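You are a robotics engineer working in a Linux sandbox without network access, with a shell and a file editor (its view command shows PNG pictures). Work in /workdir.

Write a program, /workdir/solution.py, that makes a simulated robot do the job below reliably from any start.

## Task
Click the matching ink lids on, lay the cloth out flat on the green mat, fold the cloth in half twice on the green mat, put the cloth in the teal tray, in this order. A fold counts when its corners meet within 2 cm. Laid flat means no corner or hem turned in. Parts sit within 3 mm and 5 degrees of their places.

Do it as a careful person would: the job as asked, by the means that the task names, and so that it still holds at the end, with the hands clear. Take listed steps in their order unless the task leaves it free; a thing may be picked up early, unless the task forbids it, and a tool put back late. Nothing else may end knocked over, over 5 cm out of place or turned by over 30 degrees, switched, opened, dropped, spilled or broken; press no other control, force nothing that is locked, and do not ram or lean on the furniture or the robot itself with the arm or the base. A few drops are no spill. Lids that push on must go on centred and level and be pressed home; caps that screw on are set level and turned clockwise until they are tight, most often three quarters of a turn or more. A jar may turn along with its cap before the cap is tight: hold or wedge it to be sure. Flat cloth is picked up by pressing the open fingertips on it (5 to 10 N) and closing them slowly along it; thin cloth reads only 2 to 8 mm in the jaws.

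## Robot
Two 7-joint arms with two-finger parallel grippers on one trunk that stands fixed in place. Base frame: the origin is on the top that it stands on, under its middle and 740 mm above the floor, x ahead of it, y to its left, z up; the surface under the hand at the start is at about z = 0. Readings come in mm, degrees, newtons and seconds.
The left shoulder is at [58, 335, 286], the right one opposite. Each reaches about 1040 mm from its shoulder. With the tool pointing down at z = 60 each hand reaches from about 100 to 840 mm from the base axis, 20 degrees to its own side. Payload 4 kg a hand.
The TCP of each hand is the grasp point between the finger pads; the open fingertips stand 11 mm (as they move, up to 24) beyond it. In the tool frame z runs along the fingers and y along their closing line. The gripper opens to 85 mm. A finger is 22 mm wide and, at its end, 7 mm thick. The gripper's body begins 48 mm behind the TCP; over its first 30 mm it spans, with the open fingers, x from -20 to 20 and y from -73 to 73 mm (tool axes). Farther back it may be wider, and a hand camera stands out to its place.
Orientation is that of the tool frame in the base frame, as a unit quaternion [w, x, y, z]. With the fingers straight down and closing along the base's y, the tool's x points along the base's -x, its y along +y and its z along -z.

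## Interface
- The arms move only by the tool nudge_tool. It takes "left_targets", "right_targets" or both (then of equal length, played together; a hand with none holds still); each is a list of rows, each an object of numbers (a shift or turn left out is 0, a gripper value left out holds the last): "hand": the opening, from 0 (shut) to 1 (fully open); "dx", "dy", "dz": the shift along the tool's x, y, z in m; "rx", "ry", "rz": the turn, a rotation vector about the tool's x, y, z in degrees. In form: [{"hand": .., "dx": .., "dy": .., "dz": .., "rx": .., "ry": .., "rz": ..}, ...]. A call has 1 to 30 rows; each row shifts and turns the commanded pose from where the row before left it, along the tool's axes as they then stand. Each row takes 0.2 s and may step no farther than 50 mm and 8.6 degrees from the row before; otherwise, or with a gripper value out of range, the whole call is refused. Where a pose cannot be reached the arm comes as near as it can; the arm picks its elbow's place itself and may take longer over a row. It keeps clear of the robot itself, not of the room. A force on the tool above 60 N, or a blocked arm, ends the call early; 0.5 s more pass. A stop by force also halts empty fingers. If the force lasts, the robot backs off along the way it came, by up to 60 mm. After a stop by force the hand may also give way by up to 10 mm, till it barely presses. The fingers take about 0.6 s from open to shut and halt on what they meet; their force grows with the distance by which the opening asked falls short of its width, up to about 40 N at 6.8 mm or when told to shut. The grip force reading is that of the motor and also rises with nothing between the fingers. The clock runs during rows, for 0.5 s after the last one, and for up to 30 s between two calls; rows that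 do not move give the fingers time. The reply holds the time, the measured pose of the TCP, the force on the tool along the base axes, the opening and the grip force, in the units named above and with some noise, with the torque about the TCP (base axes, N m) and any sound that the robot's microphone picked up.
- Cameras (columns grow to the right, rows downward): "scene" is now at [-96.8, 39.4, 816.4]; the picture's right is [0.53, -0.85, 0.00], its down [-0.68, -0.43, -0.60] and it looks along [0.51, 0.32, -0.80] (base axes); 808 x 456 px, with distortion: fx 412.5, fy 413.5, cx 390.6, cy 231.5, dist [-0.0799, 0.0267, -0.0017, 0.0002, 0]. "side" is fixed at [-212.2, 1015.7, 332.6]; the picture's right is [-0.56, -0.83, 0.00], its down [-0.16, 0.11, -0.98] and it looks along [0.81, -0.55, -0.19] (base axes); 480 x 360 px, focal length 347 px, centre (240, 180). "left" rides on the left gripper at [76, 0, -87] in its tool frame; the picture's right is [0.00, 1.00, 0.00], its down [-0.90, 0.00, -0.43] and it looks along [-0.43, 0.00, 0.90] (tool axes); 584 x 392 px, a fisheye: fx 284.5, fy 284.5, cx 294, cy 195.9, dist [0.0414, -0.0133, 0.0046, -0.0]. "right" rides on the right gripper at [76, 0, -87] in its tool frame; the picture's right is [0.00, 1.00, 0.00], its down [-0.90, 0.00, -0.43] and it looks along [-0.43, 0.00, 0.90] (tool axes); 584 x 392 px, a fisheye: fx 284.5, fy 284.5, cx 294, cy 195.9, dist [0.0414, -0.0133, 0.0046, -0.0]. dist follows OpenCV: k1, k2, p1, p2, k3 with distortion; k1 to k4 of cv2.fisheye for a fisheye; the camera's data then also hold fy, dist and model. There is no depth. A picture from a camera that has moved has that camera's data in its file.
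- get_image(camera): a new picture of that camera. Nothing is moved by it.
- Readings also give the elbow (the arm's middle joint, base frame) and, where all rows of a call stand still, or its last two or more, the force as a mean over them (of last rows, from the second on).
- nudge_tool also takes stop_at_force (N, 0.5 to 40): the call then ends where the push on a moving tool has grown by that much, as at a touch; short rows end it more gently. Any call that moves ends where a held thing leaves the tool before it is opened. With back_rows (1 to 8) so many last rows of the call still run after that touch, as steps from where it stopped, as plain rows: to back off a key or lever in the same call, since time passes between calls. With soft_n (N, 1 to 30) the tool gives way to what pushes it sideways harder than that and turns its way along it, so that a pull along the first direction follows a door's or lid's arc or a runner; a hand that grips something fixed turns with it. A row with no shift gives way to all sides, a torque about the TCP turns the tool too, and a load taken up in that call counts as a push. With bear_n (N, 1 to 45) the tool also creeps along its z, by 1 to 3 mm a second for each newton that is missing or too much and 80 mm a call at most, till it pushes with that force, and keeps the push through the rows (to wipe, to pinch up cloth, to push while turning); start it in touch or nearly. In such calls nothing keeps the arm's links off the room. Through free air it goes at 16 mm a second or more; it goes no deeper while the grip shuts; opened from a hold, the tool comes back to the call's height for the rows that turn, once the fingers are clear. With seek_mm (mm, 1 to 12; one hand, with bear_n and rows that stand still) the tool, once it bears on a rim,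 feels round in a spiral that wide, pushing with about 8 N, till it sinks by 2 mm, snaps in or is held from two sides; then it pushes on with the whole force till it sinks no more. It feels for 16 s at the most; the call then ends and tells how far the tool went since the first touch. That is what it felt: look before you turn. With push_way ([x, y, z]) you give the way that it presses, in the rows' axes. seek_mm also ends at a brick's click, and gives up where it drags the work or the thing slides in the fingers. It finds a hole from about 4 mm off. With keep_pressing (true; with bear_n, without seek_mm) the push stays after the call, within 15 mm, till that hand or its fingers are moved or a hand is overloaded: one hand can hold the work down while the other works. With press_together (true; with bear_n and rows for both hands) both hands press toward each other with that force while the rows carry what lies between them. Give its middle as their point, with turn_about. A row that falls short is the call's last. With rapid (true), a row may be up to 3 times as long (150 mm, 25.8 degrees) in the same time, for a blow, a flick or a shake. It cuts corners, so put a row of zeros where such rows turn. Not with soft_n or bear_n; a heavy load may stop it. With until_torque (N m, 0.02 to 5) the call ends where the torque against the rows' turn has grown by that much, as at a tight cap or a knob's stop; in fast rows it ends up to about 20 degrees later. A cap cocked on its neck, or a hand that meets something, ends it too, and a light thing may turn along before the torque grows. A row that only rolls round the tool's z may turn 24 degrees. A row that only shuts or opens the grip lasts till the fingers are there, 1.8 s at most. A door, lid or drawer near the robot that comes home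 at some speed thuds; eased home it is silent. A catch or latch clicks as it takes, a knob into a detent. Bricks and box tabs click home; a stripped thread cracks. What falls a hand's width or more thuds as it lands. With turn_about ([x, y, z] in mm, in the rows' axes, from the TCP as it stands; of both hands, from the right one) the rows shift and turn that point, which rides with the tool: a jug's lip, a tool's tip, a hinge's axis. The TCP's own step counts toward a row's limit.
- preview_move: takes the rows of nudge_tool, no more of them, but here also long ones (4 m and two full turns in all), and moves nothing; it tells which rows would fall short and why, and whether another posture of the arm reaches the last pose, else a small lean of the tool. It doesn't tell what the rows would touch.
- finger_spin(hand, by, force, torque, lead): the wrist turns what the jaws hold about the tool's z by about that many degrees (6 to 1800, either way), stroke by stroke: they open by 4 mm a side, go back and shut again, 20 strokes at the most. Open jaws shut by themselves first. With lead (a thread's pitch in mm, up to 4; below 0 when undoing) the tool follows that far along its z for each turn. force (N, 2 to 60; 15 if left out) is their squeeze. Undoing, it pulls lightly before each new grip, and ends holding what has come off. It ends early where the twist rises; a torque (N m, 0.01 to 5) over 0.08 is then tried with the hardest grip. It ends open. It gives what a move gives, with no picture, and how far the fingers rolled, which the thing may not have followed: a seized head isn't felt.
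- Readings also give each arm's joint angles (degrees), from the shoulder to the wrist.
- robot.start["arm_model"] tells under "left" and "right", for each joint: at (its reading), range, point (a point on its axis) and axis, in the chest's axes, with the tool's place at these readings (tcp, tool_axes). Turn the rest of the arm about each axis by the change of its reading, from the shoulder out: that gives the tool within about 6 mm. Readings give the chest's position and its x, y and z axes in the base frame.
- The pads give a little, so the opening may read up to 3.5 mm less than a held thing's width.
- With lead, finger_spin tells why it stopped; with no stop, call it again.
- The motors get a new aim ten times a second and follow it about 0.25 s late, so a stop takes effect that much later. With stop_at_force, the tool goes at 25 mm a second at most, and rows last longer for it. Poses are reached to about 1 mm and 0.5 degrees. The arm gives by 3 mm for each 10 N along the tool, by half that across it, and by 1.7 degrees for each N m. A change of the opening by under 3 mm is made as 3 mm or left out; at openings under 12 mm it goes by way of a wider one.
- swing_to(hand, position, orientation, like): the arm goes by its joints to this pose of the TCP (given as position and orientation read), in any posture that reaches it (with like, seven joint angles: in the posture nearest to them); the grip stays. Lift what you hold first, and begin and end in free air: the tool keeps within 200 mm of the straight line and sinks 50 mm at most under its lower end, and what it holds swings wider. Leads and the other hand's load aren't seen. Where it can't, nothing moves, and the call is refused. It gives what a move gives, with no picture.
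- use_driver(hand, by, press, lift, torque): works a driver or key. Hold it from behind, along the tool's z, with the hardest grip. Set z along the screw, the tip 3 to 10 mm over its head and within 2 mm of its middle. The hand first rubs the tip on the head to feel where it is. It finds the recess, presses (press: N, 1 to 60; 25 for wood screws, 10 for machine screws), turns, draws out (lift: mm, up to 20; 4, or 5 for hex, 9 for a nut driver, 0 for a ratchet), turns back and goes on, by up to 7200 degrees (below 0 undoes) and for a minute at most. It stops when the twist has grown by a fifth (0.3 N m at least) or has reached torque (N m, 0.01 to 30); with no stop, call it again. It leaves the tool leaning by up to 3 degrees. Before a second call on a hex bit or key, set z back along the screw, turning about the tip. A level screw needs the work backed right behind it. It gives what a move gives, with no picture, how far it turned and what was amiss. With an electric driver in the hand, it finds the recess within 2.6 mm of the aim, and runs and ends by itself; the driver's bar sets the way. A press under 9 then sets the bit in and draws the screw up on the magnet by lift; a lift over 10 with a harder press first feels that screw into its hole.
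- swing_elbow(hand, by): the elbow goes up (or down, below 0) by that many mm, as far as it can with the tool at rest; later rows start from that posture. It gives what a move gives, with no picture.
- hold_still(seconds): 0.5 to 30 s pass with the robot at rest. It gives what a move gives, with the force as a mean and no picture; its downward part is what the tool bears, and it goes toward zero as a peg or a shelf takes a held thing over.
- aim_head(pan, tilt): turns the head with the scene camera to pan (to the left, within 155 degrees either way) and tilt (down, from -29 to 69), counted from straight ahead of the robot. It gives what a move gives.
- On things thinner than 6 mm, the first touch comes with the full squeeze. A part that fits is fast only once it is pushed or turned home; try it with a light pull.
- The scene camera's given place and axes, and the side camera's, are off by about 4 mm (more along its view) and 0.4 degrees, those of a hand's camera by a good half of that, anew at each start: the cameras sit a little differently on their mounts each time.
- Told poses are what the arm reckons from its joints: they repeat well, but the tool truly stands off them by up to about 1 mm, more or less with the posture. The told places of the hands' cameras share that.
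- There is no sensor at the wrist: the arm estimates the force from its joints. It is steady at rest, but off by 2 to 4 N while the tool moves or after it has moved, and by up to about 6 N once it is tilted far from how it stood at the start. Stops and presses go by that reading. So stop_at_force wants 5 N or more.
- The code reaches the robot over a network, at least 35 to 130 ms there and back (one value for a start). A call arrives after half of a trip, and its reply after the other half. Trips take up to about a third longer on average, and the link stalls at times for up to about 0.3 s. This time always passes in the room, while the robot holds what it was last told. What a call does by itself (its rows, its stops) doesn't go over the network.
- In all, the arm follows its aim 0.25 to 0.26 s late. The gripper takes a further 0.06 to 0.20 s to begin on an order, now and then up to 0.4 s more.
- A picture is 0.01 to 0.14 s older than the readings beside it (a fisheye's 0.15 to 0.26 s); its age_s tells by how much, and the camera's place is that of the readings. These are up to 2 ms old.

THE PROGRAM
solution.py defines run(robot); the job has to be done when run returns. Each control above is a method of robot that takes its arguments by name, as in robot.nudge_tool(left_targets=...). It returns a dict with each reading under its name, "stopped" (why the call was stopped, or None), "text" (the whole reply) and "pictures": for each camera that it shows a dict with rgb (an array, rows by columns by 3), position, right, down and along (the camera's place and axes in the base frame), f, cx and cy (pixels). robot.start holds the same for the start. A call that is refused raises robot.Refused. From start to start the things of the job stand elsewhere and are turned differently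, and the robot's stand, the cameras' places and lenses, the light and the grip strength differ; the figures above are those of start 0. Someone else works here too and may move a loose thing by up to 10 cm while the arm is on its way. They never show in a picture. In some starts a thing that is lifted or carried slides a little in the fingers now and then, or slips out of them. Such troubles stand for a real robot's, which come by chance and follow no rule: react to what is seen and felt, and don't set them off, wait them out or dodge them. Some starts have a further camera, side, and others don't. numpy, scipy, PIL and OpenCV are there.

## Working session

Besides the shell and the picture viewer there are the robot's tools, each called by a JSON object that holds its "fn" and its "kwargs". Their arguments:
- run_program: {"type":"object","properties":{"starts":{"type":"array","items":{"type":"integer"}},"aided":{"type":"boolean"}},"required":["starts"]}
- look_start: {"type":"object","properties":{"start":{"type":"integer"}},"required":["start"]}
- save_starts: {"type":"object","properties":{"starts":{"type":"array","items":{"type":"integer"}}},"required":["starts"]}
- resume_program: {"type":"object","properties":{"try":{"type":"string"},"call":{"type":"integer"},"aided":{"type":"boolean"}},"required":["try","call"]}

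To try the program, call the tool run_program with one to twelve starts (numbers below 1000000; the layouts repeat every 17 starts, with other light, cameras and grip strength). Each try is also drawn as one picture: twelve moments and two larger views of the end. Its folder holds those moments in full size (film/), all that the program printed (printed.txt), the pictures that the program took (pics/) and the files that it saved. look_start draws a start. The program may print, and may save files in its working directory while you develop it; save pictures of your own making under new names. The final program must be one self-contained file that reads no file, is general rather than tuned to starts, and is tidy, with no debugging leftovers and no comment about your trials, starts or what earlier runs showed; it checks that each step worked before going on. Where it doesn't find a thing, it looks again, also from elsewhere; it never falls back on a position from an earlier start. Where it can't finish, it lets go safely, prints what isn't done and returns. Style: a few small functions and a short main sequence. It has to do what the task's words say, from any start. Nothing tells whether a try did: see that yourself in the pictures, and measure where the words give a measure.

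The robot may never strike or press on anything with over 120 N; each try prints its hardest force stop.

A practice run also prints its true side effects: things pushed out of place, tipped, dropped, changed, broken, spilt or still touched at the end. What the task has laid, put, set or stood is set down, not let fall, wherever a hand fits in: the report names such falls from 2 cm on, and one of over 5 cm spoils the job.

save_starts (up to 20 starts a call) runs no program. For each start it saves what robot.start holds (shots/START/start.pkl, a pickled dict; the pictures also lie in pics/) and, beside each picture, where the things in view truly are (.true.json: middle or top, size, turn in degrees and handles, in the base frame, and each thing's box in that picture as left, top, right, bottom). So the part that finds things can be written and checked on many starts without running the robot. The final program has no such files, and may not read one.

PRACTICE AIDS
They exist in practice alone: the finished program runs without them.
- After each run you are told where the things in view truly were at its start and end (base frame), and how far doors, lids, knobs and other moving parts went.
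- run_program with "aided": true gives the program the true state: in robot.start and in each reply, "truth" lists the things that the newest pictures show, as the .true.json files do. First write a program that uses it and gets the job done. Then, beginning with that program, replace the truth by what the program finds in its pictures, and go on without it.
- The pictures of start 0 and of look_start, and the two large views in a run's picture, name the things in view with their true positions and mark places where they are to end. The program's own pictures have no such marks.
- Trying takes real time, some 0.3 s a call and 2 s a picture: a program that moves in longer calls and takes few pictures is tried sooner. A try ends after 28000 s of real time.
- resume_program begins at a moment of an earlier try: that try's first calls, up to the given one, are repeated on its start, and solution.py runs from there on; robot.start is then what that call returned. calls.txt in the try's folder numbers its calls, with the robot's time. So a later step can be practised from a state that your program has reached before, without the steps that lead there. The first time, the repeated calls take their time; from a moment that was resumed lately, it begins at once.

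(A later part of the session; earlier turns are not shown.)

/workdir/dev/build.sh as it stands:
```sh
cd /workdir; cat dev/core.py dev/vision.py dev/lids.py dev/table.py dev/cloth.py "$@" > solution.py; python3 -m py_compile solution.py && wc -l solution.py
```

```bash
cd /workdir; cat dev/cloth.py | head -420
```

```text
# ---------------------------------------------------------------- looking round

CAMERA = (76, 0, -87)                        # a hand's camera, in the tool frame
PARKED = pose((330, -200), 220, 20)          # where the right hand waits
CLOTH = np.array([277., 316.])               # the cloth's sides, mm


def look_down(arms, xy, yaw, height):
    """A picture from the left hand's camera that has xy in the middle of its clear part."""
    for tilt in range(10, 60, 2):
        eye = np.r_[xy - height * np.tan(np.radians(tilt - 9.5)) * way(yaw), height]
        p = np.r_[eye - attitude(yaw, tilt).apply(CAMERA), yaw, tilt, 0]
        if reaches(L, p):
            break
    arms.raise_elbows()
    arms.insist({L: (p, 85), R: (PARKED, 85)})
    return arms.look(L)


def find_green(arms, name, near, z, sides):
    """Look for the mat or the tray near a place, then beside it, and measure it from above."""
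    for aside in (0, 120, -120):
        far = look_down(arms, near + way(135) * aside, 45, 450)
        for picture in (far, None):
            rough = green_thing(picture or arms.look('scene'), near, z, sides)
            close = rough and green_thing(look_down(arms, rough.middle, rough.yaw, 450), rough.middle, z, sides)
            if close:
                return close
    raise Trouble(f'the {name} cannot be found')


def find_edge(arms, mat):
    """How far to the left of the mat's middle the table ends: where the wood's colour stops."""
    view = View(look_down(arms, mat.at(60, 130), mat.yaw, 400), mat.at(60, 220), 200, 0)
    across = mat.size[1] / 2 + np.arange(8, 120)
    colour = np.median(view.at(view.blueness - view.redness, [[mat.at(a, b) for a in range(0, 140, 5)] for b in across]), axis=1)
    return across[np.argmax(colour[6:] - colour[:-6]) + 3]


def find_cloth(arms, mat, near, height=470, z=4):
    """Look for the cloth near a place, then elsewhere, till it is seen whole."""
    for xy in (near, mat.middle, mat.at(-300, -130), mat.at(0, -230), mat.at(-500, -100)):
        for _ in range(2):
            view = View(look_down(arms, xy, mat.yaw, height), xy, 300, z, 1.5)
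            mask = cloth_mask(view, mat)
            if mask is None:
                break
            cloth = Cloth(view, mask)
            log('   cloth', mat.own(cloth.middle), f'{100 * cloth.area / CLOTH.prod():.0f}', cloth.whole, mat.own(cloth.corners()))  #DBG
            if cloth.whole and gap(cloth.middle, xy) < 120:
                return cloth
            xy, height = cloth.middle, 500
    raise Trouble('the cloth cannot be found')


# ---------------------------------------------------------------- the block of ink pads

def find_block(arms, near):
    for aside in (0, 60, -60):
        ink = ink_things(look_down(arms, near + aside * way(135), 45, 400), LID_ON_PAD[1][1])
        if ink:
            return Frame(ink.middle, ink.yaw, BLOCK)
    raise Trouble('the block of ink pads cannot be found')


def move_block(arms, block, goal):
    """Take the block by its long sides and set it down with its middle at goal, turned as it was."""
    for _ in range(4):
        yaw = 20 + wrap(block.yaw - 20, 180)
        tilt = min(over(L, xy, 0, yaw)[4] for xy in (block.middle, goal))
        at = lambda xy, z, opening: (over(L, xy, z - sink(opening), yaw, tilt), opening)
        arms.go(L, at(block.middle, 70, 85))
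        if arms.go(L, at(block.middle, 40, 85)) and arms.go(L, at(block.middle, 4, 85), step=5, stop_at_force=10):
            arms.go(L, at(block.middle, 3, 58), at(block.middle, 3, 58))
            arms.go(L, (arms.aim[L], 0))
            held = arms.aim[L]
            shift = np.r_[goal - block.middle, 0, 0, 0, 0]
            if abs(arms.opening(L) - BLOCK[1]) < 6:
                arms.go(L, held + [0, 0, 8, 0, 0, 0], held + shift + [0, 0, 8, 0, 0, 0], step=20)
                arms.go(L, raised(arms.aim[L] - [0, 0, 11, 0, 0, 0], 0), step=2, stop_at_force=10)
        arms.go(L, (arms.aim[L], 85))
        arms.go(L, raised(arms.aim[L], 100))
        block = find_block(arms, goal)
        if gap(block.middle, goal) < 12:
            return block
    raise Trouble('the block of ink pads could not be moved')


def clear_mat(arms, mat, block, cloth):
    """If the block stands on the mat, set it beside it; returns where the block is then."""
    if mat.outside(rectangle(block.middle, block.yaw, *BLOCK)).min() > 5:
        return block
    spots = [mat.at(-mat.size[0] / 2 - a, b) for a in (125, 165) for b in (80, 110, 50)]
    return move_block(arms, block, max(spots, key=lambda xy: min(Frame(xy, block.yaw, BLOCK).outside(cloth.outline).min(), 50)))


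# ---------------------------------------------------------------- handling cloth

PRESS = {L: 9, R: 14}                        # how far the fingertips are aimed into what they press on, mm
WALL = -325                                  # the hands stay to the left of this, in the mat's axes


def sink(opening):
    """How much higher the fingertips stand when open than when shut."""
    return 13 * (opening / 85) ** 2.4


def over(hand, xy, z, yaw, tilt=0, roll=0):
    """The pose with the shut fingertips' lowest edge at xy, z, as near that tilt as the arm reaches."""
    poses = (pose(xy, z + 11 * abs(np.sin(np.radians(t))), yaw, t, roll) for t in sorted(range(-60, 75), key=lambda t: abs(t - tilt)))
    return next((p for p in poses if reaches(hand, p)), pose(xy, z, yaw, 30))


def turned_to(xy, z, turn, opening):
    """The pose of a tool so turned that has the lowest corner of its fingertips at xy, z."""
    low = np.abs(turn.as_matrix()[2, :2]) @ (11, opening / 2 + 6)
    yaw, pitch, roll = turn.as_euler('ZYX', degrees=True)
    return pose(xy, z + low - sink(opening), yaw, -pitch, wrap(roll - 180))


def leaning(xy, z, yaw):
    """The goal with the left fingertips at xy, z, the tool leaning away from the shoulder as far as the reach asks."""
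    axis = np.r_[way(heading(xy - SHOULDER[L][:2]) - 90), 0]
    for lean in range(80):
        p = turned_to(xy, z, Rotation.from_rotvec(axis * lean, degrees=True) * attitude(yaw, 0), 0)
        if np.linalg.norm(wrist(L, p)) <= REACH[1]:
            break
    return {L: p}


def held(hand, xy, z, bar, splay=0, lean=0, opening=0):
    """The goal with the fingertips' lowest corner at xy, z: tilted along the bar, then leant about it as the reach asks."""
    for angle in sorted(range(-70, 70), key=lambda angle: abs(angle - lean)) + [lean]:
        turn = Rotation.from_rotvec(np.r_[way(bar), 0] * -angle, degrees=True) * attitude(bar, splay)
        p = turned_to(xy, z, turn, opening)
        if reaches(hand, p):
            break
    return p, opening


class Grip:
    """The fingertips of one hand on the cloth: where they meet, with which yaw and tilt, and from which opening."""

    def __init__(self, hand, xy, yaw, tilt=0, opening=50, floor=2):
        self.hand, self.xy, self.yaw, self.opening, self.floor = hand, xy, yaw, opening, floor
        self.tilt = over(hand, xy, floor - 15, yaw, tilt)[4]

    def at(self, z, opening=0, shift=0, roll=0):
        """The goal that has the fingertips so high above the floor, and shifted so far."""
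        return over(self.hand, self.xy + shift, self.floor + z - sink(opening), self.yaw, self.tilt, roll), opening

    def closing(self, share, z=None):
        """The goal with this share of the opening left, pressing unless a height is given."""
        return self.at(z or -PRESS[self.hand], share * self.opening if share > 0.25 else 0)


def pinch(arms, grips):
    """Press the open fingertips on the cloth and close them along it; true if all hands hold cloth."""
    at = lambda share, z=None: {g.hand: g.closing(share, z) for g in grips}
    if arms.halted(at(1, 110), at(1, 50)) or arms.halted(at(1, 25), at(1, 8), at(1, -2), at(1), step=26):
        return False
    log('NOTE', [arms.reading[g.hand + '_force'] for g in grips])  #DBG
    arms.insist(*map(at, np.linspace(0.9, 0, 10)))
    log('GRIP', [(arms.opening(g.hand), g.tilt) for g in grips])  #DBG
    return holds_cloth(arms, grips)


def holds_cloth(arms, grips):
    return all(1 < arms.opening(g.hand) < 20 for g in grips)


def unpinch(arms, grips):
    """Undo a pinch: press down, open the fingertips along the cloth and lift them."""
    stages = [{g.hand: g.closing(share) for g in grips} for share in np.linspace(0.3, 1, 8)]
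    if not arms.halted({g.hand: g.closing(0) for g in grips}, step=15):
        arms.insist(stages[0])
        arms.move(*stages[1:])
    let_go(arms, [g.hand for g in grips], grips[0].opening)


def let_go(arms, hands, opening):
    arms.insist({hand: (arms.aim[hand], opening) for hand in hands})
    arms.insist({hand: raised(arms.aim[hand], 130) for hand in hands}, step=30)


def drag(arms, mat, strokes):
    """Slide the cloth under the shut fingertips; strokes has a start and a shift for each hand used."""
    grips = {}
    for hand, (start, shift) in strokes.items():
        yaw = mat.yaw if len(strokes) > 1 else heading(start - SHOULDER[hand][:2])
        grips[Grip(hand, start, yaw, over(hand, start + shift, -4, yaw)[4], floor=0)] = shift
    at = lambda share, z: {g.hand: g.at(z + 2 * (mat.outside(g.xy + share * shift) < 5), 0, share * shift) for g, shift in grips.items()}
    if not (arms.halted(at(0, 110), at(0, 45)) or arms.halted(at(0, 8), at(0, -0.5), step=20)):
        arms.move(*(at(share, -0.5) for share in (0.25, 0.5, 0.75, 1)), step=10)
    arms.insist({hand: raised(arms.aim[hand], 80) for hand in strokes})


# ---------------------------------------------------------------- laying the cloth out

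def off_block(xy, yaw, block):
    """The place nearest xy at which the open fingers don't touch the block."""
    while block.outside(rectangle(xy, yaw, 22, 66)).min() < 6:
        xy = xy + 2 * unit(xy - block.at(np.clip(block.own(xy)[0], -80, 80), 0))
    return xy


def facing(cloth, mat, ends):
    """The way that a side of the cloth faces, as the nearest of the mat's own axes."""
    out = way(heading(ends[1] - ends[0]) + 90)
    a, b = mat.axes @ out * np.sign(out @ (np.mean(ends, 0) - cloth.middle))
    return np.array([np.sign(a), 0] if abs(a) > abs(b) else [0, np.sign(b)])


def clear_grip(mat, block, hand, xy, yaw, tilt):
    """A grip near xy that keeps the fingers off the block and the wrist off the wall."""
    a, b = mat.own(off_block(xy, yaw, block))
    xy = mat.at(a, max(b, WALL))
    for turn in np.linspace(wrap(yaw - mat.yaw), 0, 10):
        grip = Grip(hand, xy, mat.yaw + turn, tilt, P['opening'], 2 * (mat.outside(xy) < 0))
        if mat.own((wrist(hand, grip.at(0)[0]) + SHOULDER[hand])[:2])[1] > WALL - 1:
            break
    return grip


def spread(arms, mat, block, ends, out, span):
    """Take the cloth at the ends of a side, let it hang and draw it out flat the way that side faces.

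    A side that runs along the mat is drawn across the mat; one that runs across it, along the free table beside it.
    """
    along = np.abs(out[::-1])
    ends = dict(zip((R, L), sorted(ends, key=lambda xy: mat.own(xy) @ along)))
    turn = wrap(heading(ends[L] - ends[R]) - heading(along @ mat.axes))
    lane = np.clip(mat.own(rectangle(block.middle, block.yaw, *BLOCK))[:, 1].min() - 175, -180, -140)
    finish = {(0, 1): (span / 2 - 145, 165), (0, -1): (span / 2 - 145, -190), (-1, 0): (-520, lane), (1, 0): (-230, lane)}[tuple(out)]
    place = lambda hand, back, span: mat.at(*(finish - back * out + (1 if hand == L else -1) * span / 2 * along))
    yaws = {R: mat.yaw, L: mat.yaw + 45 * along[1]}
    tilts = {hand: over(hand, place(hand, 0, span), -10, yaws[hand], 15 * along[0])[4] for hand in yaws}
    grips = [clear_grip(mat, block, hand, xy, yaws[hand] + turn, min(tilts[hand], P['tilt'])) for hand, xy in ends.items()]
    hang = lambda back, z, span: {hand: over(hand, place(hand, back, span), z, yaws[hand], tilts[hand]) for hand in yaws}
    if not pinch(arms, grips):
        return let_go(arms, yaws, 50)
    slack = min(max(gap(*ends.values()), 170), span)
    apart = (slack - gap(*ends.values())) / 2 * unit(ends[L] - ends[R])
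    arms.move({g.hand: g.at(130, 0, apart if g.hand == L else -apart) for g in grips}, step=35)
    if not holds_cloth(arms, grips):
        log('NOTE lost at first lift')  #DBG
        arms.insist({g.hand: g.at(15) for g in grips}, step=25)
        return let_go(arms, yaws, 50)
    run_up = P['runup'] if out[1] > 0 else 320
    arms.insist(hang(200, 325, slack), hang(run_up, 325, slack), step=35)
    if not arms.move(hang(run_up, 325, span), step=4, stop_at_force=13):
        span = gap(arms.tip(L), arms.tip(R)) - 12
    log('SPAN', span)  #DBG
    peek(arms, 'hang')  #DBG
    arms.raise_elbows()
    arms.insist(hang(run_up - 20, 270, span), hang(run_up - 230, 55, span), hang(0, 12, span), step=30)
    unpinch(arms, [Grip(hand, place(hand, 0, span), yaws[hand], tilts[hand], P['release'], 2 * (out[1] > 0)) for hand in yaws])


def best_side(cloth, mat, last):
    """The side to take next: with square corners, in reach, and not the one that was just held."""
    corners = cloth.corners()

    def merit(ends):
        out = facing(cloth, mat, ends)
        reach = gap(ends, SHOULDER[R][:2]).min() < 980 and mat.own(ends)[:, 1].min() > WALL - 30
        worth = sum(map(cloth.squareness, ends)) + 0.15 * abs(out[1]) - 0.3 * (out @ last > 0) + 2 * reach
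        log('   side', out, np.array([cloth.squareness(e) * 100 for e in ends]), gap(*ends), round(worth, 2))  #DBG
        return worth

    return max((corners[[i - 1, i]] for i in range(4)), key=merit)


def flat_frame(cloth, mat):
    """The rectangle that the cloth would cover if its straight hems stayed where they are."""
    def misfit(p):
        outside = Frame(p[:2], p[2], size).outside(cloth.outline[::3])
        return np.sum(np.maximum(outside - 2, 0) / 3 - 1 / (1 + (outside / 4) ** 2))

    around = Frame.round(cloth.outline, mat.yaw)
    size = CLOTH if around.size[0] < 296 else CLOTH[::-1]
    fits = [optimize.minimize(misfit, np.r_[around.at(*(size - around.size) / 2 * sign), around.yaw], method='Powell')
            for sign in product((-1, 1), repeat=2)]
    best = min(fits, key=lambda fit: fit.fun).x
    return Frame(best[:2], best[2], size)


def flaws(cloth, frame):
    """Where the outline falls short of the flat cloth's: by how much, the place and the way out; worst first."""
    found = []
    for a, b in product((-1, 0, 1), repeat=2):
        if a or b:
            ideal, outward = frame.at(*frame.size / 2 * (a, b)), unit(np.array([a, b]) @ frame.axes)
            edge = cloth.outline[gap(cloth.outline, ideal).argmin()]
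            found.append(((ideal - edge) @ outward - 3 * abs(a * b), edge, outward))
    return sorted(found, key=lambda flaw: -flaw[0])


def lies_flat(cloth, frame):
    """Whether the outline follows the flat cloth's all the way round."""
    log('   flat?', -frame.outside(cloth.outline).min(), frame.outside(cloth.outline).max())  #DBG
    outside = frame.outside(cloth.outline)
    return outside.min() > -9.5 and outside.max() < 15


def place_for(frame, mat):
    """Where on the mat the flat cloth belongs: at its near right corner, which both hands reach best."""
    return Frame(mat.at(*(frame.size - mat.size) / 2 + (22, 20)), mat.yaw, frame.size)


def in_place(cloth, mat):
    own = mat.own(cloth.corners())
    return mat.outside(cloth.outline).max() < -5 and np.sort(own[:, 0])[1] < -145


def slide(arms, mat, cloth, frame, b):
    """Pull the cloth by its left or right hem till its middle is at b; what is tucked under behind rolls out."""
    side = 1 if b > mat.own(frame.middle)[1] else -1
    goal = Frame(mat.at(mat.own(place_for(frame, mat).middle)[0], b), mat.yaw, frame.size)
    own, strokes = frame.own(cloth.outline), {}
    for hand, end in ((R, -1), (L, 1)):
        cornered = gap(own, frame.size / 2 * (end, side)).min() < 12
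        a, hem = own[np.argmax(side * own[:, 1] - 3 * np.abs(end * own[:, 0] - frame.size[0] / 2 + (25 if cornered else 65)))]
        start = frame.at(a, hem - side * 18)
        strokes[hand] = (start, goal.at(a, side * (frame.size[1] / 2 - 18)) - start)
    log('SLIDE', side, round(b), [(mat.own(s[0]).round().tolist(), (s[1] @ mat.axes.T).round().tolist()) for s in strokes.values()])  #DBG
    drag(arms, mat, strokes)


def smooth(arms, mat, cloth):
    """Slide the cloth off the mat and back on either side, so that the mat's edges turn out tucked hems."""
    for slides_left in range(P['rounds'], -1, -1):
        if cloth.area < 0.62 * CLOTH.prod() or mat.outside(cloth.middle) > 0:
            break
        frame = flat_frame(cloth, mat)
        flat, b = lies_flat(cloth, frame), mat.own(frame.middle)[1]
        log('FLAWS', mat.own(frame.middle), frame.yaw - mat.yaw, frame.size, [(round(f[0]), frame.own(frame.middle + f[2]).round().astype(int).tolist()) for f in flaws(cloth, frame)])  #DBG
        if flat and in_place(cloth, mat):
            return cloth, True
        beyond = (mat.size[1] - frame.size[1]) / 2 + 54
        if flat or b > beyond - 25:
            slide(arms, mat, cloth, frame, mat.own(place_for(frame, mat).middle)[1])
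        elif slides_left > 1:
            slide(arms, mat, cloth, frame, beyond if b < -30 else -beyond)
        else:
            break
        cloth = find_cloth(arms, mat, mat.middle)
    return cloth, False


def lay_flat(arms, mat, block, cloth):
    out = np.zeros(2)
    for _ in range(P['passes']):
        if cloth.area < 0.42 * CLOTH.prod():
            side = cloth.horns()
            ends, span = [cloth.within(end, 22) for end in side], P['span1']
            out = facing(cloth, mat, side)
        else:
            side = best_side(cloth, mat, out)
            out = facing(cloth, mat, side)
            along = unit(side[1] - side[0])
            inward = way(heading(along) + 90)
            ends = side + P['inset'] * inward + [18 * along, -18 * along]
            span = CLOTH[int(gap(*side) > 290 or out[0] != 0)] - 39 - P['slack']
        log('PASS', out, [mat.own(e).round().tolist() for e in ends])  #DBG
        spread(arms, mat, block, ends, out, span)
        cloth, flat = smooth(arms, mat, find_cloth(arms, mat, mat.at(-10, 50 * out[1]) if out[1] else mat.at(-390, -170)))
        if flat:
            return cloth
    raise Trouble('the cloth does not lie flat')


# ---------------------------------------------------------------- folding

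def peek(arms, what):  #DBG
    if P.get('peek'): arms.look('side'); report(arms, 'PEEK ' + what)  #DBG


def report(arms, what):  #DBG
    if 'cloth' not in arms.truth: return log(what)  #DBG
    k, m = np.array(arms.truth['cloth']['own_corners'], float), Frame(np.array(arms.truth['green mat']['top'][:2]), 45, (380, 360))  #DBG
    d = gap(k[:, None], k[None]); pairs = min(((d[0, 1], d[2, 3]), (d[0, 3], d[1, 2])), key=max)  #DBG
    log(what, np.c_[m.own(k[:, :2]), k[:, 2]].round().astype(int).tolist(), 'pairs', np.array(pairs).round(), 'all', round(d.max()), 'open', arms.truth['cloth']['lies_open'])  #DBG


def fold_first(arms, mat, cloth):
    """Lift the cloth by its midline, so that its halves hang together, and lay it down with the crease on the left."""
    flat = Frame.round(cloth.outline, mat.yaw)
    corners = cloth.corners()
    near, far = corners[np.argsort(flat.own(corners)[:, 0])].reshape(2, 2, 2).mean(1) - 1.5 * mat.axes[1]
    grips = [Grip(R, near + P['in1R'] * way(flat.yaw), flat.yaw, 38, P['open1']), Grip(L, far - P['in1L'] * way(flat.yaw), flat.yaw, 10, P['open1'])]
    drop = flat.size[1] / 2 - 27
    crease = drop + 32 - mat.size[1] / 2
    at = lambda b, z, lean=0, opening=0: {g.hand: held(g.hand, mat.at(mat.own(g.xy)[0], crease + b), z, mat.yaw, g.tilt, lean, opening) for g in grips}
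    if not pinch(arms, grips):
        return unpinch(arms, grips)
    arms.insist({g.hand: g.at(drop + 35) for g in grips}, at(-280, drop + 25), step=30)
    peek(arms, 'hang1')  #DBG
    arms.insist(at(-150, drop - 18, 10), at(-75, 60, 25), at(-25, 18, 35), at(0, 8, 35), step=18)
    arms.insist(at(0, 8, 35, 18))
    arms.insist(at(18, 30, 35, 18), at(18, 120, 10, 18), step=15)


def on_crease(xy, z, bar, opening=0):
    """The goal for the left hand at a crease that runs along bar, with the cloth to its right."""
    return {L: held(L, xy, z, bar, 0, 15, opening)}


def take_crease(arms, xy, bar, layers):
    """Rest one fingertip on the cloth at xy and push the crease up against it with the other, which slides on the mat."""
    lean = lambda opening: int(np.clip(P['thick'] * 60 * layers / (opening + 7), 5, 18))
    at = lambda z, opening: {L: held(L, xy + opening / 2 * way(bar + 90), z, bar, 0, lean(opening), opening)}
    arms.move(at(110, 46), at(40, 46))
    if arms.move(at(14, 46), step=5, stop_at_force=14):
        arms.move(at(-1, 46), step=7)
        log('NOTE', arms.reading[L + '_force'], arms.aim[L])  #DBG
        arms.insist(*(at(-1, opening) for opening in range(41, 10, -5)), at(2, 0), at(2, 0))
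    else:
```

```bash
cd /workdir; cat dev/cloth.py | tail -n +421; cat dev/m2.py dev/par.py dev/t.sh
```

```text
        arms.go(L, (arms.aim[L], 0))
    if P.get('peek2'): arms.look(L)  #DBG
    log('GRIP', arms.opening(L))  #DBG
    return 1 < arms.opening(L) < 14


def leave_crease(arms):
    here = arms.aim[L]
    arms.insist({L: (here + [0, 0, 2, 0, 0, 0], 20)})
    arms.insist({L: here + np.r_[11 * way(here[3] + 90), 25, 0, 0, 0]}, {L: here + np.r_[8 * way(here[3] + 90), 90, 0, 0, 0]}, step=15)


def tow_to_edge(arms, mat, strip, edge):
    """Draw the strip round a bend, like a trailer, till it lies across the mat and its leading end juts over the table's edge."""
    hitch = strip.at(strip.size[0] / 2 - 20, P['bite1'] - strip.size[1] / 2)
    arm, ahead = gap(hitch, strip.middle), heading(hitch - strip.middle)
    length, turn = arm + strip.size @ strip.size / 12 / arm, mat.yaw + 86 - strip.yaw
    place = lambda t, radius: hitch + length * (way(ahead + t) - way(ahead)) + radius * (way(ahead + t + 90) - way(ahead + 90))
    radius = min(range(0, 400, 4), key=lambda radius: abs(mat.own(place(turn, radius))[1] - edge)) if turn < -30 else 0
    a, b = mat.own(place(turn, radius))
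    if take_crease(arms, hitch, strip.yaw - 180, 2):
        bend = [on_crease(place(t, radius), 10, strip.yaw + t - 180) for t in np.linspace(0, turn, 13)]
        log('NOTE tow', length, radius, a, b)  #DBG
        arms.move(*bend, on_crease(mat.at(a + 0.45 * (edge - b), edge + P['past']), 10, mat.yaw - 94), step=25)
    leave_crease(arms)


def edgewise(xy, z, bar, lean, opening=0):
    """The goal for the left hand with the middle of its fingertips at xy, z, leant so far to the left of bar."""
    yaw, pitch, roll = (Rotation.from_rotvec(np.r_[way(bar), 0] * -lean, degrees=True) * attitude(bar, 15)).as_euler('ZYX', degrees=True)
    return {L: (pose(xy, z, yaw, -pitch, wrap(roll - 180)), opening)}


def fold_second(arms, mat, strip, edge):
    """Take both layers of the jutting end by their faces and turn it over like a page."""
    out, bar, length = way(strip.yaw), strip.yaw - 90, strip.size[0]
    right = strip.at(-length / 2, strip.size[1] / 2 - P['grip2'])
    along = lambda b: right + out * (b - mat.own(right)[1]) / (out @ mat.axes[1])
    at = lambda b, z=0, opening=38, lean=85: edgewise(along(b), z, bar, lean, opening)
    arms.move(at(edge + 55, 150, lean=40), at(edge + 55, 30, 70), at(edge + 50, -5, 70), at(edge + 12, -5, 70), at(edge + 12))
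    arms.move(at(edge - 12), step=2, stop_at_force=6)
    touched = mat.own(arms.tip(L)[:2])[1]
    log('NOTE touch', touched, edge, arms.reading[L + '_force'], arms.reading['stopped'])  #DBG
    start = along(touched + 6)
    right = right + (touched - edge) * out
    depth = length - gap(start, right)
    goal = right + (depth + P['short']) * out
    arms.insist(at(touched + 6), *(at(touched + 6, 0, opening) for opening in (25, 15, 0, 0)))
    log('GRIP', arms.opening(L), 'depth', depth)  #DBG
    if arms.opening(L) < 1:
        arms.move(at(edge + 50), at(edge + 55, 150, lean=40))
        return
    page = lambda t: edgewise(goal + (start - goal) * (1 + np.cos(np.pi * t)) / 2, P['z2'] * t + P['apex'] * length * np.sin(np.pi * t), bar, 85 - (85 + P['lean2']) * t)
    if arms.halted(*map(page, np.linspace(0, 1, 13)[1:]), step=18):
        return let_go(arms, [L], 18)
    peek(arms, 'over')  #DBG
    leave = lambda back, z, lean=-P['lean2']: edgewise(goal - back * out, z, bar, lean, 18)
    arms.insist(leave(0, P['z2'] + 5))
    arms.insist(leave(25, P['z2'] + 9), leave(30, 120, -30), step=15)
    peek(arms, 'left')  #DBG
    pat(arms, right + 18 * out + (P['grip2'] - 16) * way(bar + 180), bar)


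def pat(arms, xy, yaw):
    """Press the loose corners down on one another."""
    at = lambda z: {L: (over(L, xy, z, yaw), 0)}
    arms.move(at(90), at(40))
    arms.move(at(4), step=8)
    log('NOTE pat', arms.reading[L + '_force'])  #DBG
    arms.insist(at(90))


def is_rectangle(cloth, size, tolerance):
    """Whether the outline has four straight sides of these lengths."""
    corners = cloth.corners()
    sides = gap(corners, np.roll(corners, 1, 0))
    off = min((sides - np.tile(sizes, 2) for sizes in (size, size[::-1])), key=lambda d: np.abs(d).max())
    bent = max(abs(cv2.pointPolygonTest(np.float32(corners), tuple(map(float, xy)), True)) for xy in cloth.outline[::3])
    log('VERDICT', size, sides, off, bent, gap(corners[0], corners[2]) - gap(corners[1], corners[3]), cloth.area / CLOTH.prod() * 100, 'rumpled', cloth.rumpled())  #DBG
    return max(np.abs(off).max(), bent) < tolerance


def as_strip(cloth, mat, size):
    """The rectangle of the once folded cloth, with the crease on its right; its leading end may be out of sight."""
    seen = max((Frame.round(cloth.outline, mat.yaw + turn) for turn in (90, 180)), key=lambda frame: frame.size[0])
    jutting = mat.own(cloth.outline)[:, 1].max() > mat.size[1] / 2 + 12
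    if abs(seen.size[1] - size[1]) < P['tol1'] if jutting else is_rectangle(cloth, size, P['tol1']):
        return Frame(seen.at((size[0] + 3 - seen.size[0]) / 2 * jutting, 0), seen.yaw, size)


def fold_twice(arms, mat, edge, cloth):
    """Fold the flat cloth; returns the packet, or None if a fold went wrong."""
    size = flat_frame(cloth, mat).size / (1, 2)
    fold_first(arms, mat, cloth)
    near = mat.at(-30, -80)
    for _ in range(6):
        cloth = find_cloth(arms, mat, near, 400, 6)
        if cloth.area < 0.4 * CLOTH.prod() and mat.outside(cloth.outline).max() < 0:
            cloth = find_cloth(arms, mat, cloth.middle, 330, 8)
            report(arms, 'STAGE PACKET'); arms.look('side')  #DBG
            return Frame.round(cloth.outline, mat.yaw) if is_rectangle(cloth, size / (2, 1), P['tol2']) else None
        report(arms, 'STAGE STRIP')  #DBG
        strip = as_strip(cloth, mat, size)
        if not strip:
            return None
        jut = mat.own(strip.at(size[0] / 2, 0))[1] - edge
        log('NOTE strip', strip.yaw - mat.yaw, strip.size, jut)  #DBG
        if abs(strip.yaw - mat.yaw - 90) < 10 and 14 < jut < 38:
            fold_second(arms, mat, strip, edge)
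        else:
            tow_to_edge(arms, mat, strip, edge)
        near = mat.at(-30, 70)


# ---------------------------------------------------------------- into the tray

def way_into_tray(tray, hitch, ahead, packet):
    """The stages that draw the packet over the rim in a curve that leaves it square in the tray."""
    goal, final = tray.at(*(packet.size[::-1] / 2 - P['nose']) * (1, -1)), tray.yaw - P['final']
    scale = gap(hitch, goal)
    knots = [hitch, hitch + 0.39 * scale * way(ahead), goal - 0.9 * scale * way(final), goal]
    stages, axle = [], hitch - 131 * way(ahead)
    for t in np.linspace(0, 1, 25):
        xy = np.array([(1 - t) ** 3, 3 * t * (1 - t) ** 2, 3 * t * t * (1 - t), t ** 3]) @ knots
        axle = xy - 131 * unit(xy - axle)
        z = min(np.interp(tray.outside(xy), (30, 110), (48, 18)), 16 + 0.4 * gap(xy, goal))
        stages.append(leaning(xy, z, heading(xy - axle) - 90))
    return stages


def put_in_tray(arms, mat, packet):
    """Tow the packet by the corner where its creases meet, since all its layers are tied there."""
    for _ in range(P['tows']):
        tray = find_green(arms, 'tray', mat.at(300, 0), 26, (170, 270))
        cloth = find_cloth(arms, mat, packet.middle, 350, 8)
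        expected = mat.yaw + np.interp(mat.own(cloth.middle)[0], (30, 300), (43, -35))
        tip = max(cloth.corners(), key=lambda xy: xy @ way(expected))
        ahead = heading(tip - cloth.middle)
        hitch = tip - P['bite2'] * way(ahead)
        if take_crease(arms, hitch, ahead - 90, 4):
            arms.move(*way_into_tray(tray, hitch, ahead, packet), step=18)
        leave_crease(arms)
        cloth = find_cloth(arms, mat, arms.tip(L)[:2] - 70 * way(arms.aim[L][3] + 90), 380, 10)
        report(arms, 'STAGE TRAY'); arms.look('side')  #DBG
        log('NOTE tray', tray.outside(cloth.outline).max())  #DBG
        is_rectangle(cloth, packet.size, 0)  #DBG
        if tray.outside(cloth.outline).max() < 3:
            return
        packet = Frame(cloth.middle, packet.yaw, packet.size)
    raise Trouble('the cloth is not in the tray')


# ---------------------------------------------------------------- the job

def run(robot):
    arms = Arms(robot)
    pick = lambda *v: v[arms.rng.integers(len(v))]
    P.update(slack=pick(6, 14), span1=pick(235, 260), short=pick(0, 5), grip2=pick(62, 74))
    P['show'] = ('slack', 'span1', 'short', 'grip2')
    log('PARAM', P)
    try:
        arms.move({L: pose((450, 420), 260, 20), R: PARKED})
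        ink = put_lids_on(arms)
        log('STAGE LIDS', arms.reading['time_s'])
        mat = find_green(arms, 'mat', way(45) * 850, 2, (300, 460))
        edge = find_edge(arms, mat)
        home = find_block(arms, ink.middle)
        cloth = find_cloth(arms, mat, mat.at(-300, -130), 430, 8)
        block = clear_mat(arms, mat, home, cloth)
        for _ in range(2):
            cloth = lay_flat(arms, mat, block, cloth)
            report(arms, 'STAGE FLAT')
            packet = fold_twice(arms, mat, edge, cloth)
            if packet:
                break
            cloth = find_cloth(arms, mat, mat.middle)
        else:
            raise Trouble('the cloth is not folded')
        put_in_tray(arms, mat, packet)
        if block is not home:
            move_block(arms, find_block(arms, block.middle), home.middle)
        log('STAGE DONE', arms.reading['time_s'])
    except Trouble as t:
        log('FAILED', t, arms.reading['time_s'])


P = dict(passes=6, rounds=6, inset=18, opening=46, slack=10, tilt=25, release=60, peek=True, open1=38, in1R=24, in1L=14, runup=410, span1=250,
         short=2, grip2=66, z2=17, lean2=45, apex=0.37, tol1=16, tol2=22, thick=1.4, bite1=24, bite2=32, nose=26, final=52, past=3, tows=3)
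cd /workdir; (cat dev/par.py dev/$1; echo "P.update($2)") > /tmp/main.py; bash dev/build.sh /tmp/main.py >/dev/null
```

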